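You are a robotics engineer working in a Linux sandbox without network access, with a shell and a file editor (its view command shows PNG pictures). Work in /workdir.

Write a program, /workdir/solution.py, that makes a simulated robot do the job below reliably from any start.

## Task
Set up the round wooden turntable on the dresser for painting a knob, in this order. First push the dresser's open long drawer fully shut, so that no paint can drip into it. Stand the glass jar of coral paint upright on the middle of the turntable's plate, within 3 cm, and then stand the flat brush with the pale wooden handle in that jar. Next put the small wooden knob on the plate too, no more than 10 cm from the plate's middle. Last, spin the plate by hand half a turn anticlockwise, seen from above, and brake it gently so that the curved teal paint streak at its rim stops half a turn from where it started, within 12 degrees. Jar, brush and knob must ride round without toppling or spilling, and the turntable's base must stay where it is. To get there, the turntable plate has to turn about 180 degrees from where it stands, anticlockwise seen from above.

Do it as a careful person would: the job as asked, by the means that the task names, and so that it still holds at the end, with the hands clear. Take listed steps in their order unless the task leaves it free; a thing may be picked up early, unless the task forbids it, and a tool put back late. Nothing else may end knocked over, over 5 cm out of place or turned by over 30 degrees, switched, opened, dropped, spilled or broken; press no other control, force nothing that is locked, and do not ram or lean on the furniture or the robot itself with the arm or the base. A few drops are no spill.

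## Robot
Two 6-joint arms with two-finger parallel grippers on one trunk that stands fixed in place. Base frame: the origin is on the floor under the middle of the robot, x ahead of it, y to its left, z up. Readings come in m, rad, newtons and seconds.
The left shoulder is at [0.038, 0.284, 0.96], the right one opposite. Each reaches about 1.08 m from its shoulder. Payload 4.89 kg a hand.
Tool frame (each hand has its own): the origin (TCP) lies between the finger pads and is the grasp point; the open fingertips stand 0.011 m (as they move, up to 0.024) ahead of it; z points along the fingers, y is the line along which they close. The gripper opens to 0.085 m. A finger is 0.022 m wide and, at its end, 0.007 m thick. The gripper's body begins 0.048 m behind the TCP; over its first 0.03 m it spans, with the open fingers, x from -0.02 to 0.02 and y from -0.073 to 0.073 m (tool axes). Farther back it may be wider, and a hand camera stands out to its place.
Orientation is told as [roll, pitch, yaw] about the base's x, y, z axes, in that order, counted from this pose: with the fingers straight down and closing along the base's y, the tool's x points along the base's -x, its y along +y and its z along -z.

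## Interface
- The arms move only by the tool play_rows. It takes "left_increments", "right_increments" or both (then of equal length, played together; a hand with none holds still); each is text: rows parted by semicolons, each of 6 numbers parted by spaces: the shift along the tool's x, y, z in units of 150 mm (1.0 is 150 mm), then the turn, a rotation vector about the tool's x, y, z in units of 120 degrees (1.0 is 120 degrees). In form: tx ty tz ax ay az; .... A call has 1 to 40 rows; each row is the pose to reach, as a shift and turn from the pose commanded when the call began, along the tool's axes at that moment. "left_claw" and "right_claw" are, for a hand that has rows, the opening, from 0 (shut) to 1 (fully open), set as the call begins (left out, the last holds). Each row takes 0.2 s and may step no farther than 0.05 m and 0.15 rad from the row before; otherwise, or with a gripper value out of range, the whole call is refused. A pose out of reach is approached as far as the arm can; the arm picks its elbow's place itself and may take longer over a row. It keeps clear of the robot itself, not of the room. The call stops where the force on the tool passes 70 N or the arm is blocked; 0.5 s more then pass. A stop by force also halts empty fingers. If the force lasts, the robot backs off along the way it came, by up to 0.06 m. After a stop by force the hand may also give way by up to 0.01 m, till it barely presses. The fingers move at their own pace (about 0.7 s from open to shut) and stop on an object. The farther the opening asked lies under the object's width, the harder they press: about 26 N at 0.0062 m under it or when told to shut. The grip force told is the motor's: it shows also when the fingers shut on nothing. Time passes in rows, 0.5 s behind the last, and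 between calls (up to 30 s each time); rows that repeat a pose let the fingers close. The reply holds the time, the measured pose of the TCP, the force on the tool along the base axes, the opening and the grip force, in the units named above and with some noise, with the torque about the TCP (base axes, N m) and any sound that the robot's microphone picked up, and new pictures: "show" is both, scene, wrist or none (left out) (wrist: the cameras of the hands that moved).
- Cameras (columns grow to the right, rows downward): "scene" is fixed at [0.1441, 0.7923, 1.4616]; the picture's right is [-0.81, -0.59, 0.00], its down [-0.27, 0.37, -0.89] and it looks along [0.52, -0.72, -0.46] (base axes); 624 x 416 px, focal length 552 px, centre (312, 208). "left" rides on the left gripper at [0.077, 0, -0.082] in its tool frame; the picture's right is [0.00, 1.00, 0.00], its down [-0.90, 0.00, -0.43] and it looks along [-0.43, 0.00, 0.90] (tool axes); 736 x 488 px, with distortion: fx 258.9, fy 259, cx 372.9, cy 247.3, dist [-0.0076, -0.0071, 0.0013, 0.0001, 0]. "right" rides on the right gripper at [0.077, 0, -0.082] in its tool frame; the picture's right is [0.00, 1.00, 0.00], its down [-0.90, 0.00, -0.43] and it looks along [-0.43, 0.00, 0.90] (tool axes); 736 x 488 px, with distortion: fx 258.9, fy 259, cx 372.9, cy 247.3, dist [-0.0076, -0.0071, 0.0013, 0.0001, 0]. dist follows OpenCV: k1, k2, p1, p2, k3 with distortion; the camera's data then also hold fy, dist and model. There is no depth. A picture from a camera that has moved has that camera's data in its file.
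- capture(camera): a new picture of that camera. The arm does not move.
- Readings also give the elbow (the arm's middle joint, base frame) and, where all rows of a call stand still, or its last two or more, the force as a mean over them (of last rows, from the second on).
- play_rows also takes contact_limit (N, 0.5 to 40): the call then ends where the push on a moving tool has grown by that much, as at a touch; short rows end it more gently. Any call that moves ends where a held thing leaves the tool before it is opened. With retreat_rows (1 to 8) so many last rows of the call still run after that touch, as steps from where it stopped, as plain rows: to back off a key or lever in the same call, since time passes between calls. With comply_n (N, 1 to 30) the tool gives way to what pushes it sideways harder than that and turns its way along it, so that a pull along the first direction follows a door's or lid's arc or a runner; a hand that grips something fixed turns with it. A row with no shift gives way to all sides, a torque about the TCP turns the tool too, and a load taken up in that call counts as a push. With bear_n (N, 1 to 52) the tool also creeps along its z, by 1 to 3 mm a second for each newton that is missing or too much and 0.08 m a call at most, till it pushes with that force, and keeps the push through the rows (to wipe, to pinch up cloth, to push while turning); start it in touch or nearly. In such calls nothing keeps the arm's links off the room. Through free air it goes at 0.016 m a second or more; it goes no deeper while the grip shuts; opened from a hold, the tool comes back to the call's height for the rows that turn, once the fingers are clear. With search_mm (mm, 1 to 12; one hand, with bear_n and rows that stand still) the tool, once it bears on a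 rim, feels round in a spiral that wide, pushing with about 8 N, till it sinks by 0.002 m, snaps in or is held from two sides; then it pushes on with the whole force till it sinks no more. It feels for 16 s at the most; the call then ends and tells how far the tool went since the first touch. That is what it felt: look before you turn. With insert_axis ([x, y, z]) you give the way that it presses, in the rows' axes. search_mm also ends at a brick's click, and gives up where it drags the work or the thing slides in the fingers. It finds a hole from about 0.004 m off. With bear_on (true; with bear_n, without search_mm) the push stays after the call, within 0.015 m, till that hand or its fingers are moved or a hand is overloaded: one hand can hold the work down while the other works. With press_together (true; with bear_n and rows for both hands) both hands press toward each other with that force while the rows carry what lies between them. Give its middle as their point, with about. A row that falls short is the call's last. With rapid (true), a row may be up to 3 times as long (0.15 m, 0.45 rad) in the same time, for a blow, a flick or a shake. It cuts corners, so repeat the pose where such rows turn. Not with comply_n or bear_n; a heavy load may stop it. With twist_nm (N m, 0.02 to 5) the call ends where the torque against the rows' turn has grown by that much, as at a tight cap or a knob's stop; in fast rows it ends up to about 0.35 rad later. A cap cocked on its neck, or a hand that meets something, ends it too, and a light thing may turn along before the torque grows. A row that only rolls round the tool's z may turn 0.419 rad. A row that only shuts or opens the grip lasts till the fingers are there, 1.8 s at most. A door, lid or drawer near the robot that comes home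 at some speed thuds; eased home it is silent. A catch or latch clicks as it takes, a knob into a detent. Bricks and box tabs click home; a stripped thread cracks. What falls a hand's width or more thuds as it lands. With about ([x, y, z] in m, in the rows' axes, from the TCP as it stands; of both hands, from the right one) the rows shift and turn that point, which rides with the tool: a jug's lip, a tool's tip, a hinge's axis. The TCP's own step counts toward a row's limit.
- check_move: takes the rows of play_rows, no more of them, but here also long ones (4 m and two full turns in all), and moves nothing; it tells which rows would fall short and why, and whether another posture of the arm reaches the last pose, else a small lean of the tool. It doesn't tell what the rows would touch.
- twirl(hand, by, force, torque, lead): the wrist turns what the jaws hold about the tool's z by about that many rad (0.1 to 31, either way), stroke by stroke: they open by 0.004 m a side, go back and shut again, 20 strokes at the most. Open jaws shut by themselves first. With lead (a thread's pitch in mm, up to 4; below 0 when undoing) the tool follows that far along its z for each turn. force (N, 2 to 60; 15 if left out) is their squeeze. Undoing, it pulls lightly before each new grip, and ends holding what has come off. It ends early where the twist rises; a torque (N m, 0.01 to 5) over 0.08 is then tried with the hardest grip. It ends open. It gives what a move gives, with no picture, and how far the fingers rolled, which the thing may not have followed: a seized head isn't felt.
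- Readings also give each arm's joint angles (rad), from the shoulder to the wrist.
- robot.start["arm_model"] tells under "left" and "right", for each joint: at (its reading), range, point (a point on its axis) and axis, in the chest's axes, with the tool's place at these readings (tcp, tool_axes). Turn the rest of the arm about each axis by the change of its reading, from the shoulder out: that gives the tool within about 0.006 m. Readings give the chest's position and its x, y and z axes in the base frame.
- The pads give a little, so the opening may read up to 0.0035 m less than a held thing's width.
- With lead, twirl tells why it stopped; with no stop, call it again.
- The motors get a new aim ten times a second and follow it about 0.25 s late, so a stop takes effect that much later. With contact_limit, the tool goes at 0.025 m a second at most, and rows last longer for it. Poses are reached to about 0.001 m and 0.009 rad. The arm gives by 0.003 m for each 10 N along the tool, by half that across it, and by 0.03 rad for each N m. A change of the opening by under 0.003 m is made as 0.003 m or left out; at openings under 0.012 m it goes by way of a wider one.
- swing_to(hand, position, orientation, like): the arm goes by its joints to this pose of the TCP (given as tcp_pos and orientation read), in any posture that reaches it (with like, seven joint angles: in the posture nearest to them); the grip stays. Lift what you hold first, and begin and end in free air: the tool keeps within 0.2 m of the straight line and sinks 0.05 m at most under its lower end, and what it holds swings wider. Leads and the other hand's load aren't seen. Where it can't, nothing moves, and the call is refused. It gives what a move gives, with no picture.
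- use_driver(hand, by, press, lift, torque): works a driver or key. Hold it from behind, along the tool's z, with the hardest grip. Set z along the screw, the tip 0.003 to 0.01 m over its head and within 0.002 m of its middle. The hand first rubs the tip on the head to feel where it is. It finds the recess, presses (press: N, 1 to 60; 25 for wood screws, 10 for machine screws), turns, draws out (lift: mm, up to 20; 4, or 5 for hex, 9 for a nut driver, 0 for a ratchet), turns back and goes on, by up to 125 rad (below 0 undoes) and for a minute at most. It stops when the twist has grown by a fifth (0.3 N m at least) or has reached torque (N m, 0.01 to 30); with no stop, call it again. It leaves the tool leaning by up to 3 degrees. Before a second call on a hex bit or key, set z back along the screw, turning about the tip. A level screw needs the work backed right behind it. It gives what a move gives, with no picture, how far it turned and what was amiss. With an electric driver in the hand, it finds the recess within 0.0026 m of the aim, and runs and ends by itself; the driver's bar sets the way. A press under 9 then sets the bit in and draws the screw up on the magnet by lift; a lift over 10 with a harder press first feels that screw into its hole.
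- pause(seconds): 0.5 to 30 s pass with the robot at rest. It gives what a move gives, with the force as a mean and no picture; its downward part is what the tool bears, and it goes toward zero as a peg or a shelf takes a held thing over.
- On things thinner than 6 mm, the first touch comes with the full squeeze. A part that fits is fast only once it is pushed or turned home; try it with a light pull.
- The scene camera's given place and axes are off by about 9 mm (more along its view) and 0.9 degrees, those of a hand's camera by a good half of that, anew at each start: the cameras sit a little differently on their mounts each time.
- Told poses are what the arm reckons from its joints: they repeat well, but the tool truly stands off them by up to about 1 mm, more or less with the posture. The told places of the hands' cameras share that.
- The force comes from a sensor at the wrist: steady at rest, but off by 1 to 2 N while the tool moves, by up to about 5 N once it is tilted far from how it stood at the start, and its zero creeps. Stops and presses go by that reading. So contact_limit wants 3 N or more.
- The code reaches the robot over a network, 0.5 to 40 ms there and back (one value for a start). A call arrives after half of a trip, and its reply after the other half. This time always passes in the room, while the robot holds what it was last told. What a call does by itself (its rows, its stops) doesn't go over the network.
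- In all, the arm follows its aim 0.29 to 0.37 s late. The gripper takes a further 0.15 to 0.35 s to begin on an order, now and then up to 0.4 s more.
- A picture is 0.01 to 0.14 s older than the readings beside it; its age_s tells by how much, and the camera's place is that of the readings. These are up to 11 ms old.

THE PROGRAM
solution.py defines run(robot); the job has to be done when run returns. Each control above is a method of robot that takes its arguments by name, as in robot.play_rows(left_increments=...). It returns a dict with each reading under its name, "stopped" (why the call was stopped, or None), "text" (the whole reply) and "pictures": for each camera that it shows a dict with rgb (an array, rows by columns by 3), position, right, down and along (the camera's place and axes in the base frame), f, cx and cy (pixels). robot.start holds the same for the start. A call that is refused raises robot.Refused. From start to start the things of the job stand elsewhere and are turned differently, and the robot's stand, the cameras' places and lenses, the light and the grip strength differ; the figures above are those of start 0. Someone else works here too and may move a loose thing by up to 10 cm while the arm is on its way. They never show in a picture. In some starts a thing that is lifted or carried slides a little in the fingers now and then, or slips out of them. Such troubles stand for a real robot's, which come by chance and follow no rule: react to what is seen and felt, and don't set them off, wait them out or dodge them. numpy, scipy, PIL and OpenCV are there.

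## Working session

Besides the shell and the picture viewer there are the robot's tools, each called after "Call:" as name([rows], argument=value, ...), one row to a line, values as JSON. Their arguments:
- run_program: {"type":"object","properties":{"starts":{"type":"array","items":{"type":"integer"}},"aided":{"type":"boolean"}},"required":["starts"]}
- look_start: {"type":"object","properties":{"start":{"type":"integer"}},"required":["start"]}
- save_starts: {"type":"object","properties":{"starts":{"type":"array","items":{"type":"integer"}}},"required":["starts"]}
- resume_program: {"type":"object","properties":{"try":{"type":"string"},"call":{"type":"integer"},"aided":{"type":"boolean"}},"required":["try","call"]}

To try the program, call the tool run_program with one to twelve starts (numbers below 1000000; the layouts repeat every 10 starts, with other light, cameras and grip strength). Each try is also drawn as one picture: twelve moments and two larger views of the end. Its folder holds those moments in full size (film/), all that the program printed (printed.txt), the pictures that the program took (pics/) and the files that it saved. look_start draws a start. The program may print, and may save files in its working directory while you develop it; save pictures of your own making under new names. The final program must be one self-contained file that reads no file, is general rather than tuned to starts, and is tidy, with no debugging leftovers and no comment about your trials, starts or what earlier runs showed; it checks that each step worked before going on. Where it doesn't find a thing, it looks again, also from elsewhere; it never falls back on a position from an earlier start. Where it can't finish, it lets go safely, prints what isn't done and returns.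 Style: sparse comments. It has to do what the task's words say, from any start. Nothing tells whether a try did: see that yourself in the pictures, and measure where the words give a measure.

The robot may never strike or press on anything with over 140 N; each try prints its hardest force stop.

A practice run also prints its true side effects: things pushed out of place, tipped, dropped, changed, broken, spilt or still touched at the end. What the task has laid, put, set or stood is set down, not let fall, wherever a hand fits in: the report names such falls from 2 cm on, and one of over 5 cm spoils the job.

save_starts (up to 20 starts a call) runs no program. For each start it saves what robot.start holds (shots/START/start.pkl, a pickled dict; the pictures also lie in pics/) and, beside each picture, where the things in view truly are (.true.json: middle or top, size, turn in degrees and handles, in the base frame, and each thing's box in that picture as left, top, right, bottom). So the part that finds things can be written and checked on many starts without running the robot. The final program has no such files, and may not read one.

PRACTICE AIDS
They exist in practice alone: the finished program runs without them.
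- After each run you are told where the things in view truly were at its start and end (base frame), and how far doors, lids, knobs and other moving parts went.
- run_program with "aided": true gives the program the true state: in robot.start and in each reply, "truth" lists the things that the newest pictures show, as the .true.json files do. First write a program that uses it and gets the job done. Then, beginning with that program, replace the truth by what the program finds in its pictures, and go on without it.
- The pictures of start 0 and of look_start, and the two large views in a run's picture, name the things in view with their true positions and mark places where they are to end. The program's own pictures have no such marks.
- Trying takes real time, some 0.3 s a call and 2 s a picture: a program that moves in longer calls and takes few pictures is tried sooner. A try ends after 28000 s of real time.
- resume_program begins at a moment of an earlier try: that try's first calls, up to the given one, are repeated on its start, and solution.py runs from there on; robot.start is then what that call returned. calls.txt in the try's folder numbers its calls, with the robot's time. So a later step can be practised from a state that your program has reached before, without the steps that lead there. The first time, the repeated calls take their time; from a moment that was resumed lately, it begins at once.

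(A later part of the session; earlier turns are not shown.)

```bash
cd /workdir/dev; sed -n 1,340p p6_job.py
```

```text
# ---------------------------------------------------------------- the job

# Poses of the left hand for looking over the dresser: place, yaw, tilt and roll. The right one mirrors them.
SURVEY = [((0.44, 0.25, 1.24), 0, 20, 0), ((0.62, 0.20, 1.16), 20, 5, 0), ((0.70, 0.28, 1.17), 0, 15, 55),
          ((0.80, 0.22, 1.20), 0, 25, 0), ((0.58, 0.30, 1.10), -15, 50, 0)]
SECOND_SURVEY = [((0.52, 0.42, 1.22), -10, 10, 0), ((0.72, 0.40, 1.20), -30, 15, 0), ((0.74, 0.22, 1.24), 0, 15, -40),
                 ((0.40, 0.20, 1.15), 0, 5, 0)]
THINGS = ("jar", "brush", "knob")


def survey_pose(hand, place, yaw, tilt, roll):
    return tool(np.multiply(place, (1, hand.side, 1)), deg(yaw) * hand.side, deg(tilt), deg(roll) * hand.side)


class Scene:
    """What is known of the dresser and the things on it."""

    def __init__(self):
        self.top = self.plate = self.drawer = self.marks = None
        self.places, self.clutter = {}, np.zeros((0, 4))

    def make_out(self, views, z):
        """Find the dresser, whose top lies at height z, and all on it; returns whether nothing is missing."""
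        self.places, self.clutter, self.top = {}, np.zeros((0, 4)), find_top(views, z)
        self.plate = find_plate(views, self.top) if self.top else None
        if self.plate is None:
            return False
        self.drawer, self.marks = find_drawer(views, self.top), paint_marks(views, self.plate)
        found = self.locate("jar", views) and self.locate("brush", views)
        self.clutter = find_clutter(views, self.top, self.covers())
        return found and self.locate("knob", views, KNOB_ATTITUDES[:1]) and self.drawer is not None

    def covers(self, *without):
        """Point sets of the things that may hide others."""
        things = {name: apply(T, POINTS[name]) for name, T in self.places.items()}
        things["plate"] = PLATE[0][0] + self.plate
        return [points for name, points in things.items() if name not in without]

    def support(self, name, place):
        """Names of the solids on which a thing rests."""
        if spot_under(name, place)[2] > self.plate[2] - 0.008:
            return ("plate",)
        return ("top", "plate") if name == "brush" and place[2, 3] > self.top.z + 0.014 else ("top",)

    def note(self, name, found):
        """Keep the pose at which a thing was found, or forget its place; returns whether it was found."""
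        if DEBUG: compare(name, found)
        self.places.pop(name, None)
        if found is not None:
            self.places[name] = found
        return found is not None

    def fit(self, name, rough, views, attitudes=None):
        """Pose of a thing near a rough one, or None. The knob keeps its attitude unless others are given."""
        covers = self.covers(name, *self.support(name, rough))
        if name == "jar":
            return fit_jar(rough, views, self.covers(name, "brush", "plate"))
        if name == "knob":
            same = [(bearing(rough[:3, 2]), math.acos(np.clip(rough[2, 2], -1, 1)))]
            return fit_knob([spot_under(name, rough)], views, covers, attitudes or same)
        if is_standing_brush(name, rough):
            return find_brush_in_jar(views, self.places["jar"][:3, 3], covers)
        return fit_brush(rough, views, covers, self.plate)

    def confirm(self, name, views):
        return self.note(name, self.fit(name, self.places[name], views))

    def rough_places(self, name, views):
        """Poses at which a thing seems to be, on the top or on the plate."""
        grid = self.top.grid(0.003)
        apart, on_plate = grid.distance(self.plate), self.covers(name, "plate")
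        on_top = (self.top.inset(grid.xy) > (0.025 if name == "jar" else 0.008)) & (apart > PLATE_RADIUS - 0.02)
        cluttered = cKDTree(self.clutter[:, :2]).query(grid.xy, distance_upper_bound=0.02)[0] < 0.018
        levels = [(0.4, self.top.z, on_top & ~cluttered, self.covers(name))]
        if name == "brush":
            levels.append((0.55, self.top.z, on_top & cluttered, self.covers(name)))
            levels.append((0.3, self.top.z + PLATE_RISE / 2, np.abs(apart - PLATE_RADIUS) < BRUSH_HALF, on_plate))
        if name != "knob":
            levels.append((0.4, self.plate[2], apart < PLATE_RADIUS, on_plate))
        if name == "brush" and self.in_place("jar"):
            yield leaning_brush(self.places["jar"][:3, 3], 0, deg(30))
        spot = {"jar": spot_jar, "brush": spot_brush, "knob": spot_knob}[name]
        finds = [(*spot(views, grid, *level), least) for least, *level in levels]
        for rough, score, least in sorted(finds, key=lambda find: -find[1]):
            if DEBUG: print("   spot", name, rough[:3, 3], score)
            if score > least:
                yield rough
        if name == "knob":
            yield from (pose(p=spot) for spot in knob_spots_on_plate(views, self.plate, on_plate))

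    def locate(self, name, views, attitudes=KNOB_ATTITUDES):
        fits = (self.fit(name, rough, views, attitudes) for rough in self.rough_places(name, views))
        return self.note(name, next((T for T in fits if T is not None), None))

    def on_plate(self, name):
        return name in self.places and self.support(name, self.places[name]) == ("plate",)

    def in_place(self, name):
        if not self.on_plate(name):
            return False
        T = self.places[name]
        if name == "brush":
            return is_standing_brush(name, T)
        off = np.linalg.norm(T[:2, 3] - self.plate[:2])
        return off < 0.024 if name == "jar" else off < 0.094 and T[2, 2] > 0.9

    def spun(self, T, angle):
        return pose(p=self.plate) @ pose(turn(Z, angle)) @ pose(p=-self.plate) @ T

    def spun_places(self, angle):
        return {name: self.spun(T, angle) for name, T in self.places.items()}

    def solids(self, *without, places=None):
        frame, depth, side = self.top.frame, self.top.depth, self.top.width / 2
        solids = {
            "top": box(frame, (0, -side, -0.04), (depth, side, 0)),
            "front": box(frame, (0.012, -side, -1), (depth, side, -0.04)),
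            "wall": box(frame, (depth, -3, -1), (depth + 1, 3, 2)),
            "side table": box(frame, (-0.3, -3, -1), (depth, -side - 0.01, 0.1)),
            "stand": box(np.eye(4), (-1, -0.6, 0), (0.17, 0.6, 0.8)),
            "plate": post(self.plate - Z * PLATE_THICK, PLATE_RADIUS, PLATE_THICK),
            "base": post(self.plate - Z * PLATE_RISE, 0.11, PLATE_RISE - PLATE_THICK),
        }
        if self.drawer is not None:
            solids["drawer"] = box(frame, (self.drawer[0] - 0.035, -side, -1), (0, side, self.drawer[1]))
        if len(self.clutter):
            solids["clutter"] = beads(self.clutter)
        for name, T in (places or self.places).items():
            solids[name] = post(T[:3, 3], JAR_RADIUS, JAR_HEIGHT) if name == "jar" else beads(carried(T, BALLS[name]))
        return {name: solid for name, solid in solids.items() if name not in without}

    def clearances(self, name, places):
        """For each of the places, how far a thing's core there is from the top's edges and from each solid."""
        body = np.vstack([apply(T, BALLS[name][:, :3]) for T in places])
        distances = [f(body) for f in (self.top.inset, *self.solids(name, "top", "front").values())]
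        return np.reshape(distances, (len(distances), len(places), -1)).min(2).T

    def free_places(self, name, places, margin):
        return [T for T in places if self.clearances(name, [T]).min() > margin]

    def exposure(self, places):
        """Cost of carrying a thing through these poses: by their length, and more so near the top's edges."""
        points = np.array([T[:3, 3] for T in resample(places, 0.012, 0.042)])
        margin = self.top.inset(points) - 0.15 * (points[:, 2] - self.top.z)
        return np.sum(0.003 + 0.05 * ramp(margin, 0.07, 0))

    def outward(self, name, place):
        """The level direction that leads a thing away from the plate's rim."""
        return heading(bearing(min(apply(place, BALLS[name][:, :3]) - self.plate, key=np.linalg.norm)))


class Job:
    def __init__(self, robot):
        readings, self.mounts = dict(robot.start), {name: np.eye(4) for name in HANDS}
        self.hands = [Hand(name, robot, readings, self.mounts) for name in HANDS]
        self.scene, self.tried = Scene(), []
        if DEBUG: JOB.append(self)

    # ---- getting about

    def other(self, hand):
        return self.hands[hand is self.hands[0]]

    def solids(self, hand, *without, places=None, parked=True):
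        """What this hand has to keep clear of; the other hand counts as parked or as where it is."""
        other = self.other(hand)
        body = other.body(other.home if parked else other.aim)
        return {**self.scene.solids(*without, places=places), "other": beads(body + (0, 0, 0, 0.025))}

    def try_travel(self, hand, goal, opening=0.085):
        if max(gap(hand.aim, goal)) < 0.003 and opening == hand.opening:
            return True
        way = Planner(hand, self.solids(hand, parked=False), max(opening, hand.opening)).route(hand.aim, goal)
        if way is not None:
            hand.move(*way, opening=opening)
        return way is not None

    def travel(self, hand, goal, opening=0.085):
        if not self.try_travel(hand, goal, opening):
            raise Trouble(f"the {hand.name} arm finds no free way")

    def clear_for(self, hand):
        """Get the other hand out of the way."""
        other = self.other(hand)
        if not self.try_travel(other, other.home):
            self.travel(hand, hand.home)
            self.travel(other, other.home)

    # ---- looking

    def survey(self):
        """Calibrate the hand cameras and find the dresser and what is on it."""
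        views = []
        for poses in (SURVEY, SECOND_SURVEY + SURVEY, SURVEY):
            for p in poses:
                move_together(self.hands, [survey_pose(h, *p) for h in self.hands])
                views += [h.look() for h in self.hands]
            move_together(self.hands, [h.home for h in self.hands])
            z = calibrate(views[-2 * len(poses):], self.mounts)
            if z and self.scene.make_out(views[-2 * len(poses):], z):
                return
        raise Trouble("the dresser with its open drawer and the things on it can't be made out")

    def watch(self, hands, point, distances=(0.36, 0.44, 0.52), askew=lambda sight: 0):
        """A picture of point by one of the given idle hands; askew rates the direction in which it looks."""
        options = []
        for hand, swing, tilt, distance in itertools.product(hands, range(-90, 91, 15), (20, 5), distances):
            T = tool(point, hand.toward(point) + deg(swing - 25 * hand.side), deg(tilt))
            sight = T[:3, :3] @ CAMERA[:3, 2]
            cost = askew(sight) + abs(swing) / 120 + (20 - tilt) / 40 + 3 * distance
            options.append((cost, hand, shifted(T, -T[:3, :3] @ CAMERA[:3, 3] - distance * sight)))
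        planners = {hand: Planner(hand, self.solids(hand, parked=False), 0.085) for hand in hands}
        for _, hand, T in sorted(options, key=lambda o: o[0]):
            if planners[hand].room(T) > 0.04 and self.try_travel(hand, T):
                break
        return hand.look()

    def inspect(self):
        """Pictures of the turntable from both sides. The nearer hand moves first, so as not to hide it."""
        point = self.scene.plate + Z * 0.04
        hands = sorted(self.hands, key=lambda hand: np.linalg.norm(hand.aim[:3, 3] - point))
        return [self.watch([hand], point) for hand in hands]

    def tour(self):
        """Look from ever more places; yields all the pictures so far."""
        views = self.inspect()
        yield views
        for p in SURVEY[1:4] + SECOND_SURVEY:
            views += [hand.look() for hand in self.hands if self.try_travel(hand, survey_pose(hand, *p))]
            yield views

    def examine_knob(self):
        """Tell from close pictures whether the knob is there and how it stands or lies."""
        scene, views = self.scene, []
        head = spot_under("knob", scene.places["knob"]) + Z * 0.02
        solids = scene.solids("knob", "top", "front", "base", *scene.support("knob", scene.places["knob"])).values()

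        def askew(sight):
            room = min(solid(head + np.linspace(0.025, -0.2, 16)[:, None] * sight).min() for solid in solids)
            return 2 * ramp(room, 0.025, 0) + sum(2 * ramp(unit(head - v.eye) @ sight, 0.7, 1) for v in views)

        for _ in range(3):
            views.append(self.watch(self.hands, head, (0.22, 0.28, 0.36), askew))
        return scene.note("knob", scene.fit("knob", scene.places["knob"], views, KNOB_ATTITUDES))

    def search(self, name):
        for views in self.tour():
            if self.scene.locate(name, views) and (name != "knob" or self.examine_knob()):
                return
        raise Trouble(f"the {name} is nowhere to be seen")

    def review(self):
        """Check the turntable, and jar and brush where they have been set on it."""
        scene, views = self.scene, self.inspect()
        plate = find_plate(views, scene.top)
        if DEBUG: print("  plate", plate is not None and (plate - scene.plate) * 1000)
        if plate is not None and np.linalg.norm(plate - scene.plate) > 0.008:
            scene.plate = plate
        for name in filter(scene.on_plate, ("jar", "brush")):
            scene.note(name, scene.fit(name, scene.places[name], views) if "jar" in scene.places else None)

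    # ---- planning how to move a thing

    def handy_brush_places(self):
        """Places on the top where the brush lies free and one of the hands can grip it with ease."""
        scene, found = self.scene, []
        planners = [Planner(hand, self.solids(hand, "brush"), 0.047) for hand in self.hands]
        spots = scene.top.grid(0.03).points(scene.top.z + BRUSH_THICK / 2).reshape(-1, 3)
        places = [pose(turn(Z, deg(yaw)), spot) for spot in spots for yaw in range(0, 360, 20)]
        grips = sorted(brush_grips(np.eye(4)), key=lambda grip: grip.cost)
        easy = [grip for grip in grips if grip.cost < 0.8 and grip.opening > 0.045 and suits_jar(grip.pose)]
        for T in scene.free_places("brush", places, 0.023):
            way = np.dot(gap(scene.places["brush"], T), (2, 0.3)) + ramp(scene.top.inset(T[:3, 3]), 0.11, 0.03)
            for grip in easy:
                room = grip_room(planners, [grip._replace(pose=T @ grip.pose, rise=T[:3, :3] @ grip.rise)])
                if room > 0.012:
                    found.append((way + grip.cost + tightness(room), T))
                    break
        return sorted(found, key=lambda f: f[0])[:700]

    def targets(self, name):
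        """Functions that list places for a gripped thing: first those of the job, then such on the top
        from which a new grip can be taken."""
        scene = self.scene
        if name == "brush":
            jar = scene.places["jar"][:3, 3]
            yield lambda hand, place, grip: brush_places(hand, jar) if suits_jar(inverse(place) @ grip.pose) else []
            handy = self.handy_brush_places()
            yield lambda *_: handy
            return

        def on_plate(hand):
            near = bearing(hand.arm.base - scene.plate)
            ring = [(abs(a) / 120, scene.plate + 0.078 * heading(near + deg(a))) for a in range(-120, 121, 30)]
            return ring if name == "knob" else [(0, scene.plate)]

        yield lambda hand, place, grip: round_places(name, hand, place, grip, on_plate(hand))
        places = [pose(p=p) for p in scene.top.grid(0.05).points(scene.top.z).reshape(-1, 3)]
        free = [T[:3, 3] for T in scene.free_places(name, places, 0.07)]
        spots = [(0, p) for p in sorted(free, key=lambda p: np.linalg.norm(p - scene.plate + 0.1 * X))[:6]]
        yield lambda hand, place, grip: round_places(name, hand, place, grip, spots)
        if name == "knob":
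            tilt = KNOB_TIPPED if scene.places[name][2, 2] > 0 else deg(92)
            yield lambda hand, place, grip: [(cost + 2 * (1 + T[0, 2]), T) for cost, T in
                                             round_places(name, hand, place, grip, spots, tilt)]

    def onward(self, name, place, hand, grip, targets, limit=math.inf):
        """The cheapest plan for the thing once it is gripped, or None where each costs more than limit."""
        scene, solids, held = self.scene, self.solids(hand, name), inverse(place) @ grip.pose
        empty = Planner(hand, solids, grip.opening)
        loaded = Planner(hand, solids, grip.width, carried(inverse(held), BALLS[name]))
        options, first, under = [], hand.arm.solve(grip.pose, hand.arm.rest), scene.support(name, place)
        for extra, goal in targets(hand, place, grip):
            last = hand.reach(goal @ held) if grip.cost + extra < limit else None
            if last is not None:
                room = empty.room(goal @ held, scene.support(name, goal), last)
                options.append((grip.cost + extra + tightness(room) + 0.15 * np.abs(last - first).max(), goal))
        best = None
        for cost, goal in sorted(options, key=lambda o: o[0])[:8]:
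            if cost >= limit:
                break
            at, down = goal @ held, [T @ held for T in descent(name, goal)]
            if is_standing_brush(name, goal):
                legs, away = None, [at @ pose(p=(0, 0, -0.05)), shifted(at @ pose(p=(0, 0, -0.1)), Z * 0.03)]
            else:
                legs = next((p for p in level_paths(grip.pose, at) if loaded.clears(sum(p, []), under)), None)
                away = approach(grip._replace(pose=at))[1::-1]
            if legs is None and name != "jar":
                ups = lifts(grip.pose, scene.outward(name, place))
                lift = next((p for p in ups if loaded.clears([grip.pose, *p], under, 0)), None)
                way = lift and loaded.route(lift[-1], down[0])
                legs = way and [lift, way]
            cost += scene.exposure([T @ inverse(held) for T in sum(legs, [grip.pose])]) if legs else math.inf
            if cost < limit and empty.line([*down, at, *away], scene.support(name, goal), 0.002) >= 0.002:
                best, limit = Plan(cost, hand, grip, goal, legs, away), cost - 0.1
        return best

    def complete(self, name, hand, grip, targets, limit=math.inf):
```

```bash
cd /workdir/dev; sed -n 341,667p p6_job.py
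```

```text
        """The cheapest plan that begins with this grip and costs less than limit, or None."""
        place = self.scene.places[name]
        empty, under = Planner(hand, self.solids(hand, name), grip.opening), self.scene.support(name, place)
        cost = grip.cost + tightness(empty.room(grip.pose, under))
        if cost >= limit or empty.line(approach(grip), under, 0.002) < 0.002:
            return None
        return self.onward(name, place, hand, grip._replace(cost=cost), targets, limit)

    def plan(self, name, targets):
        """The cheapest plan; grips like those tried before cost more."""
        repeats = lambda G: sum(np.all(np.less(gap(G, T), (0.012, 0.25))) for T in self.tried)
        grips = [(hand, grip._replace(cost=grip.cost + 0.4 * repeats(grip.pose)))
                 for hand in self.hands for grip in GRIPS[name](hand, self.scene.places[name])]
        best = None
        for hand, grip in sorted(grips, key=lambda g: g[1].cost):
            limit = best.cost - 0.1 if best else math.inf
            if grip.cost < limit and hand.reach(grip.pose) is not None:
                best = self.complete(name, hand, grip, targets, limit) or best
        return best

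    def plan_nudge(self):
        """A hand and its path for pushing the brush to where it is easier to grip, or None."""
        scene, options = self.scene, []
        planners = [Planner(hand, self.solids(hand, "brush"), 0.047) for hand in self.hands]
        for contact, way, slide in brush_pushes(scene.places["brush"]):
            now, *later = scene.clearances("brush", slide)
            if np.all(later > np.minimum(now - 0.002, 0.01)):
                room = grip_room(planners, list(brush_grips(slide[-1]))[::4])
                options.append((0.05 * np.linalg.norm(way) - min(room, 0.02), contact, way))
        fingers = [(hand, Planner(hand, self.solids(hand), 0), Planner(hand, self.solids(hand, "brush"), 0))
                   for hand in self.hands]
        for (_, contact, way), tilt, swing, (hand, coming, pushing) in itertools.product(
                sorted(options, key=lambda o: o[0]), (10, 25, 40), (*SWINGS, -110, 110), fingers):
            R = tool(contact, hand.toward(contact) + deg(swing), deg(tilt))[:3, :3]
            behind = contact - 0.022 * unit(way) - tip_ahead(0) * R[:, 2]
            first = pose(R, [*behind[:2], scene.top.z + 0.003 + finger_drop(R, 0)])
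            last = shifted(first, way + 0.01 * unit(way))
            path = [first @ pose(p=-0.06 * Z), first, last, shifted(last @ pose(p=-0.06 * Z), -0.01 * unit(way))]
            if coming.line(path[1::-1], ("top",), 0.003) >= 0.003 and pushing.line(path[1:], ("top",), 0.003) >= 0.003:
                return hand, path
        return None

    # ---- moving a thing

    def nudge_brush(self, hand, path):
        over, first, last, away = path
        if DEBUG: print("  NUDGE", hand.name, first[:3, 3], last[:3, 3])
        self.clear_for(hand)
        self.travel(hand, over, 0)
        del self.scene.places["brush"]
        if hand.feel(first, force=5, step=0.004):
            away = over
        else:
            hand.feel(last, force=6, step=0.004)
        hand.move(away, step=0.015)

    def recheck(self, name, plan, targets):
        """Look at the thing: the plan made to fit its place, or None where it has moved or gone."""
        before = self.scene.places[name]
        if not self.scene.confirm(name, [plan.hand.look()]):
            return None
        now = self.scene.places[name]
        shift, turned = gap(before, now)
        if shift > 0.012 or turned > 0.3:
            return None
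        return self.complete(name, plan.hand, plan.grip._replace(pose=now @ inverse(before) @ plan.grip.pose), targets)

    def pick(self, name, plan, targets):
        """Grip the thing; returns the plan as corrected by looking, or None where that failed."""
        hand, far = plan.hand, approach(plan.grip)[0]
        self.clear_for(hand)
        self.travel(hand, far, plan.grip.opening)
        plan = self.recheck(name, plan, targets)
        if plan is None:
            return None
        hand.move(approach(plan.grip)[1], step=0.025)
        plan = self.recheck(name, plan, targets)
        if plan is not None and self.close_on(name, plan):
            return plan
        hand.move(far, step=0.025)
        return None

    def close_on(self, name, plan):
        hand, grip = plan.hand, plan.grip
        near = approach(grip)[1]
        hand.move(near, step=0.02)
        touched = hand.feel(grip.pose, force=5, step=0.004)
        place = self.scene.places.pop(name)
        if not touched or gap(hand.aim, grip.pose)[0] < 0.004:
            if touched:
                hand.move(shifted(hand.aim, Z * 0.003))
            if grip.width - (0.007 if name == "knob" else 0.0035) < hand.set_fingers(0) < grip.width + 0.007:
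                hand.holds, hand.grip = name, inverse(place) @ hand.aim
                return True
            hand.set_fingers(grip.opening)
        hand.move(near, step=0.015)
        return False

    def brush_has_swung(self, hand):
        """Look at the held brush from the side, and note how it now sits in the fingers."""
        scene, expected, closing = self.scene, hand.aim @ inverse(hand.grip), unit(hand.aim[:3, 1] * (1, 1, 0))
        askew = lambda sight: 2 - 3 * abs(sight @ closing)
        view = self.watch([self.other(hand)], apply(expected, 0.03 * X), askew=askew)
        self.clear_for(hand)
        seen = find_brush_in_hand(hand.aim, hand.grip, [view], hand.covers() + scene.covers("plate"))
        if DEBUG: compare("brush", seen)
        if seen is None or gap(*(T @ pose(p=BRUSH_HALF * X) for T in (seen, expected)))[0] < 0.01:
            return False
        hand.grip = inverse(seen) @ hand.aim
        return True

    def lower(self, plan):
        """Bring the held thing down till it touches; back up again where that comes too early."""
        hand = plan.hand
        at, (over, *down) = plan.place @ hand.grip, [T @ hand.grip for T in descent(hand.holds, plan.place)]
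        hand.move(over, step=0.02)
        if not hand.feel(*down, step=0.005):
            hand.feel(shifted(at, -Z * 0.02))
        if DEBUG: print("  set down", hand.holds, (hand.aim[:3, 3] - at[:3, 3]) * 1000)
        if hand.aim[2, 3] - at[2, 3] > 0.04:
            hand.move(over, step=0.01)
            return False
        return True

    def put(self, plan, targets):
        """Carry the held thing to its place, set it down by touch and let go."""
        hand, name = plan.hand, plan.hand.holds
        for _ in range(4):
            for leg in plan.legs:
                hand.move(*leg, step=0.018, ease=True)
            if not (is_standing_brush(name, plan.place) and self.brush_has_swung(hand)) and self.lower(plan):
                self.scene.places[name], hand.holds = plan.place, None
                hand.set_fingers(plan.grip.opening)
                hand.move(*plan.away, step=0.02, ease=True)
                return
            plan = self.onward(name, hand.aim @ inverse(hand.grip), hand, plan.grip._replace(pose=hand.aim), targets)
            if DEBUG: describe(name, plan)
            if plan is None:
                break
        raise Trouble(f"the {name} doesn't go to its place")

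    def let_go(self, hand):
        """Lower what the hand may still hold until it rests on something, open the fingers and lift them off."""
        name, hand.holds, width = hand.holds, None, float(hand.read("opening"))
        if name is None:
            return
        if width > 0.002:
            hand.feel(shifted(hand.aim, Z * (self.scene.top.z - hand.aim[2, 3])), step=0.005)
        hand.set_fingers(min(width + 0.022, 0.085))
        hand.move(shifted(hand.aim, Z * 0.05), step=0.015)

    def fetch(self, name):
        """One attempt at getting a thing to its place, or nearer to that."""
        for targets in self.targets(name):
            plan = self.plan(name, targets)
            if DEBUG: describe(name, plan)
            if plan is not None:
                break
        nudge = name == "brush" and (plan is None or plan.cost > 4.5) and self.plan_nudge()
        if nudge:
            return self.nudge_brush(*nudge)
        if plan is None:
            raise Trouble(f"the {name} is out of reach")
        self.tried.append(plan.grip.pose)
        plan = self.pick(name, plan, targets)
        if plan is not None:
            self.put(plan, targets)
            if name == "knob":
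                self.examine_knob()
            if "plate" in self.scene.support(name, plan.place):
                self.review()

    def arrange(self, *names):
        """Get these things to their places, in this order."""
        for _ in range(16):
            missing = [name for name in THINGS if name not in self.scene.places]
            astray = [name for name in names if not self.scene.in_place(name)]
            if missing:
                self.search(missing[0])
            elif not astray:
                return
            else:
                try:
                    self.fetch(astray[0])
                except Trouble as trouble:
                    print(f"Trying again: {trouble}.")
                    self.scene.places.pop(astray[0], None)
                    for hand in self.hands:
                        self.let_go(hand)
        raise Trouble(f"the {(astray or missing)[0]} can't be got to its place")

    # ---- the drawer

    def at_drawer(self, x, y, yaw, first_tilt):
        """Tool pose with the shut fingertips at x and y in the top's frame, level with the drawer's front."""
        front, height = self.scene.drawer
        tilt = np.interp(x, (front - 0.04, 0), (first_tilt, deg(38)))
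        return self.scene.top.frame @ tool((x, y, height - 0.05), yaw, tilt) @ pose(p=(0, 0, -tip_ahead(0)))

    def plan_push(self):
        options = []
        for hand, y, yaw, tilt in itertools.product(self.hands, (0.02, 0.08, -0.06), (0, 25, -25), (38, 30, 22, 16)):
            way = (y * hand.side, -deg(yaw) * hand.side, deg(tilt))
            before = self.at_drawer(self.scene.drawer[0] - 0.07, *way)
            path = [shifted(before, Z * 0.45), before, *(self.at_drawer(x, *way) for x in (-0.07, -0.035, 0, 0.02))]
            room = Planner(hand, self.solids(hand, "drawer"), 0).line(path, ("front",))
            cost = tightness(room - 0.005) + abs(y) + abs(yaw) / 100 + (38 - tilt) / 50 + 0.2 * (min(y, yaw) < 0)
            options.append((cost, hand, way, path[0], before))
        best = min(options, key=lambda o: o[0])
        if DEBUG: print("  drawer", self.scene.drawer, best[0], best[1].name, best[2])
        if best[0] == math.inf:
            raise Trouble("the drawer is out of reach")
        return best[1:]

    def push_drawer(self):
        """Push the drawer in, the last part in small steps; returns whether it came up against its stop."""
        hand, way, above, before = self.plan_push()
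        tip = lambda x: self.at_drawer(x, *way)
        reached = lambda: apply(inverse(self.scene.top.frame) @ hand.tcp, [0, 0, tip_ahead(0)])[0]
        self.travel(hand, above, 0)
        hand.move(before)
        stopped = hand.play([tip(x) for x in np.arange(0.004, self.scene.drawer[0] - 0.07, -0.007)[::-1]])
        lag, home = 0.004 - reached(), False
        for x in np.arange(0.007, 0.07, 0.003):
            if stopped or home:
                break
            stopped = hand.play([tip(x)])
            home = x - reached() > lag + 0.004
        home = home and reached() > -0.003
        if DEBUG: print("  drawer pushed", reached(), lag, hand.read("contact_force"))
        hand.move(tip(min(reached(), 0) - 0.03), before, step=0.02)
        hand.move(above, opening=0.085)
        return home

    def shut_drawer(self):
        for _ in range(3):
            if self.push_drawer() and find_drawer([hand.look() for hand in self.hands], self.scene.top) is None:
                self.scene.drawer = None
                return
        raise Trouble("the drawer doesn't shut")

    # ---- the spin

    def stroke(self, angle):
        """Lead the plate round by a fingertip that rides on it, easing in and out."""
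        scene, angles, options = self.scene, np.linspace(0, angle, int(abs(angle) / 0.25) + 2), []
        for hand in self.hands:
            planners = [Planner(hand, self.solids(hand, places=scene.spun_places(a)), 0) for a in angles]
            for swing, tilt in itertools.product(range(-90, 91, 15), (10, 20)):
                a = bearing(hand.arm.base - scene.plate) - angle / 2 + deg(swing)
                T = tool(scene.plate + 0.125 * heading(a), a + math.pi, deg(tilt)) @ pose(p=(0, 0, -tip_ahead(0)))
                room = min(p.room(scene.spun(T, b), ("plate",)) for p, b in zip(planners, angles))
                options.append((tightness(room - 0.005) + abs(swing) / 150 + tilt / 50, hand, T))
        cost, hand, T = min(options, key=lambda o: o[0])
        if DEBUG: print("  stroke", math.degrees(angle), cost, hand.name, T[:3, 3])
        if cost == math.inf:
            if abs(angle) < deg(30):
                raise Trouble("no finger can reach the plate")
            return self.stroke(angle / 2)
        self.clear_for(hand)
        self.travel(hand, shifted(T @ pose(p=(0, 0, -0.05)), Z * 0.02), 0)
        hand.move(shifted(T, Z * 0.014), step=0.02)
        if not hand.feel(shifted(T, -Z * 0.008)):
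            raise Trouble("the finger doesn't meet the plate")
        start = hand.aim
        hand.play([start] * 3, bear_n=6)
        s = np.linspace(0, 1, int(np.clip(abs(angle) * 16, 6, 38)) + 1)[1:]
        hand.play([scene.spun(start, angle * v) for v in [*(s * s * (3 - 2 * s)), 1, 1]], bear_n=6)
        scene.places = scene.spun_places(angle)
        hand.move(shifted(hand.aim, Z * 0.015), step=0.005)
        hand.move(shifted(hand.aim @ pose(p=(0, 0, -0.05)), Z * 0.01), step=0.02)
        return angle

    def angle_turned(self):
        """How far the paint streak has gone round since the start."""
        scene = self.scene
        for views in self.tour():
            turned = turned_since(scene.marks, paint_marks(views, scene.plate, scene.covers("plate")))
            if turned is not None:
                return wrap(turned - deg(120)) + deg(120)
        raise Trouble("the paint streak can't be made out")

    def spin_plate(self):
        turned = self.angle_turned()
        for _ in range(6):
            expected = turned + self.stroke(math.pi - turned)
            turned = self.angle_turned()
            if DEBUG: print("  turned", math.degrees(turned))
            self.scene.places = self.scene.spun_places(turned - expected)
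            if abs(turned - math.pi) < deg(5):
                return
        raise Trouble("the streak doesn't stop half a turn on")

    def check_load(self):
        self.examine_knob()
        self.review()
        for name in THINGS:
            if not self.scene.in_place(name):
                self.search(name)
            if not self.scene.in_place(name):
                raise Trouble(f"the {name} hasn't kept its place")

    def withdraw(self, refused):
        """Set down whatever is still held and take both hands away."""
        for hand in self.hands * 2 if self.scene.plate is not None else []:
            with contextlib.suppress(Trouble, refused):
                self.let_go(hand)
                self.travel(hand, hand.home)


def run(robot):
    job = Job(robot)
    steps = [("look over the dresser", job.survey),
             ("shut the drawer", job.shut_drawer),
             ("stand the jar on the plate", lambda: job.arrange("jar")),
             ("stand the brush in the jar", lambda: job.arrange("jar", "brush")),
             ("put the knob on the plate", lambda: job.arrange("jar", "brush", "knob")),
             ("spin the plate half a turn", job.spin_plate),
             ("see that jar, brush and knob still stand", job.check_load)]
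    try:
        while steps:
            steps[0][1]()
            print("Done:", steps.pop(0)[0])
    except (Trouble, robot.Refused) as trouble:
        if DEBUG: import traceback; traceback.print_exc(file=_out)
        print(f"Stopped: {trouble}. Not done: {'; '.join(name for name, _ in steps)}.")
    job.withdraw(robot.Refused)
```

```bash
cd /workdir; cat dev/build.py; cat dev/t13.py
```

```text
import glob,sys,re
src=''.join(open(f).read() for f in sorted(glob.glob('/workdir/dev/p[1-9]_*.py')))
if 'final' in sys.argv:
    src=''.join(l for l in src.splitlines(True) if not re.match(r'\s*if DEBUG',l))
    assert 'DEBUG' not in src and 'LOG' not in src
else:
    src+=open('/workdir/dev/x_debug.py').read()
    for a in sys.argv[1:]: src+=open(a).read()
compile(src,'s','exec')
open('/workdir/solution.py','w').write(src); print(len(src.splitlines()),'lines')
# where does the load travel? min inset over the top, height, rows
from t_mc import *
def stats(j,name,p):
    S=j.scene; held=inverse(S.places[name])@p.grip.pose; at=p.grip.pose; Ts=[]
    for leg in p.legs:
        Ts+=resample([at,*leg],0.018,0.063,True); at=leg[-1]
    c=np.array([spot_under(name,T@inverse(held)) for T in Ts]); mid=np.array([(T@inverse(held))[:3,3] for T in Ts])
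    return S.top.inset(mid).min(), mid[:,2].max()-S.top.z, len(Ts), S.top.inset(mid[-1:])[0]
def one(a):
    name,seed,mode=a
    if isinstance(seed,str):
        j,V,L=load(seed); S=j.scene; S.places=dict(L[12]['places']); S.places['jar']=pose(p=S.plate)
        for h in j.hands: h.aim=h.home
    else: j=world(*a)
    S=j.scene; t=time.time(); T=S.places[name]
    s='%s tx %.2f rel %s yaw %d: '%(seed,S.plate[0],(T[:2,3]-S.plate[:2]).round(2),math.degrees(bearing(T[:3,0 if name=='brush' else 2])))
    out=[]; worst=1; rows=0
    for k in range(5):
        for n,targets in enumerate(j.targets(name)):
            p=j.plan(name,targets)
            if p: break
        q=name=='brush' and (not p or p.cost>4.5) and j.plan_nudge()
        if q:
            way=q[1][2][:3,3]-q[1][1][:3,3]; way-=.01*unit(way); c=apply(q[1][1],Z*tip_ahead(0))+.022*unit(way)
            S.places[name]=min(brush_pushes(S.places[name]),key=lambda o:np.linalg.norm(o[1]-way)+np.linalg.norm((o[0]-c)[:2]))[2][-1]
            out.append('nudge'); continue
        if not p: out.append('NONE'); break
        st=stats(j,name,p); worst=min(worst,st[0]); rows+=st[2]
        out.append('[%s %s %.1f inset %.3f high %.2f rows %d]'%(['direct','aside','lying'][n],p.hand.name[0],p.cost,*st[:3]))
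        if n==0: break
        S.places[name]=p.place if n<2 else knob_pose(spot_under(name,p.place),bearing(p.place[:3,2]),KNOB_TIPPED)
    else: out.append('LOOP')
    return worst,rows,s+' '.join(out)+' %.0fs'%(time.time()-t)
if __name__=='__main__':
    name=sys.argv[1]; seeds=eval(sys.argv[2]); mode=sys.argv[3] if len(sys.argv)>3 else ''
    with mp.Pool(2) as P: R=P.map(one,[(name,s,mode) for s in seeds],1)
    for w,rows,r in R:
        if 'all' in mode or 'NONE' in r or 'LOOP' in r or w<.05 or rows>150: print(r)
    W=np.array([r[0] for r in R]); N=np.array([r[1] for r in R])
    print(name,mode,len(R),'direct',sum(': [direct' in r[2] for r in R),'nudge',sum('nudge' in r[2] for r in R),'none',sum('NONE' in r[2] or 'LOOP' in r[2] for r in R),'inset<0',(W<0).sum(),'<.05',(W<.05).sum(),'<.08',(W<.08).sum(),'rows mean %.0f max %d'%(N.mean(),N.max()))
```

```bash
cd /workdir/dev; python3 mk_knob.py 20 0.031 0; tail -32 ../solution.py | cut -c1-200 | head -5
```

```text
            steps[0][1]()
            print("Done:", steps.pop(0)[0])
    except (Trouble, robot.Refused) as trouble:
        print(f"Stopped: {trouble}. Not done: {'; '.join(name for name, _ in steps)}.")
    job.withdraw(robot.Refused)
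```

Call:
resume_program(try="025_start104563", call=82, aided=true)

```text
start 104563: the program ran to its end; ended at 235 s after 44 calls; force stops 0; side effects: wooden knob tipped; picture: runs/030_start104563/film.png
truly, at the start (base frame, m): middle dresser drawer middle [0.738, 0.0, 0.544], slid to 0.1 (shut 0.0, open 0.3); mixing jar middle [0.833, 0.479, 0.948], turned 74.0 degrees; turntable top [0.76, 0.0, 0.941], turned -90.0 degrees; flat brush middle [0.812, -0.23, 0.913], turned 0.0 degrees; wooden knob middle [0.755, 0.226, 0.92], turned 65.0 degrees; turntable plate middle [0.76, 0.0, 0.933], turned to -0.0 degrees (shut 0.0, open 360.0)
truly, at the end (base frame, m): middle dresser drawer middle [0.838, 0.0, 0.544], slid to -0.0 (shut 0.0, open 0.3); mixing jar middle [0.761, 0.001, 0.984], turned 39.0 degrees; turntable top [0.76, 0.0, 0.941], turned -90.0 degrees; flat brush middle [0.791, 0.022, 1.034], turned -144.0 degrees; wooden knob middle [0.737, 0.204, 0.919], turned -57.0 degrees; turntable plate middle [0.76, 0.0, 0.933], turned to 0.5 degrees (shut 0.0, open 360.0); left top drawer pull middle [0.653, 0.22, 0.759], turned to 0.0 degrees (shut 0.0, open 100.0); left top dresser drawer middle [0.848, 0.22, 0.755], slid to 0.0 (shut 0.0, open 0.3)
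truly, parts that move: middle dresser drawer slides from 0 (shut) to 300 (open) mm: 100 at the start, -0 to 100 on the way, -0 at the end; turntable plate turns from 0 (shut) to 360 (open) degrees: -0 at the start, -0 to 0.5 on the way, 0.5 at the end; left top drawer pull turns from 0 (shut) to 100 (open) degrees: 0 at the start, 0 to 0 on the way, 0 at the end; left top dresser drawer slides from 0 (shut) to 300 (open) mm: 0 at the start, 0 to 0 on the way, 0 at the end; left middle drawer pull turns from 0 (shut) to 100 (open) degrees: 0 at the start, 0 to 0 on the way, 0 at the end
lift 4 w 0.0337 f 16.5 -> 0.0312 0.1 stopped in row 4 (left hand): the held thing left the tool;  [0.752 0.235 0.989] [([0.735, 0.214, 0.919], 72)]
[([0.737, 0.204, 0.919], 72)]
```

```bash
cd /workdir/dev; python3 mk_knob.py 1 0.031 0
```

```text
(no output)
```

Call:
resume_program(try="025_start104563", call=82, aided=true)

```text
start 104563: the program ran to its end; ended at 189 s after 17 calls; force stops 0; side effects: wooden knob tipped; picture: runs/031_start104563/film.png
truly, at the start (base frame, m): middle dresser drawer middle [0.738, 0.0, 0.544], slid to 0.1 (shut 0.0, open 0.3); mixing jar middle [0.833, 0.479, 0.948], turned 74.0 degrees; turntable top [0.76, 0.0, 0.941], turned -90.0 degrees; flat brush middle [0.812, -0.23, 0.913], turned 0.0 degrees; wooden knob middle [0.755, 0.226, 0.92], turned 65.0 degrees; turntable plate middle [0.76, 0.0, 0.933], turned to -0.0 degrees (shut 0.0, open 360.0)
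truly, at the end (base frame, m): 
truly, parts that move: middle dresser drawer slides from 0 (shut) to 300 (open) mm: 100 at the start, -0 to 100 on the way, -0 at the end; turntable plate turns from 0 (shut) to 360 (open) degrees: -0 at the start, -0 to 0.5 on the way, 0.5 at the end; left top drawer pull turns from 0 (shut) to 100 (open) degrees: 0 at the start, 0 to 0 on the way, 0 at the end; left top dresser drawer slides from 0 (shut) to 300 (open) mm: 0 at the start, 0 to 0 on the way, 0 at the end; left middle drawer pull turns from 0 (shut) to 100 (open) degrees: 0 at the start, 0 to 0 on the way, 0 at the end
lift 1 w 0.0337 f 16.6 -> 0.0312 0.2 stopped in row 4 (left hand): the held thing left the tool;  [0.755 0.236 0.988] [([0.769, 0.199, 0.924], 105)]
[]
```

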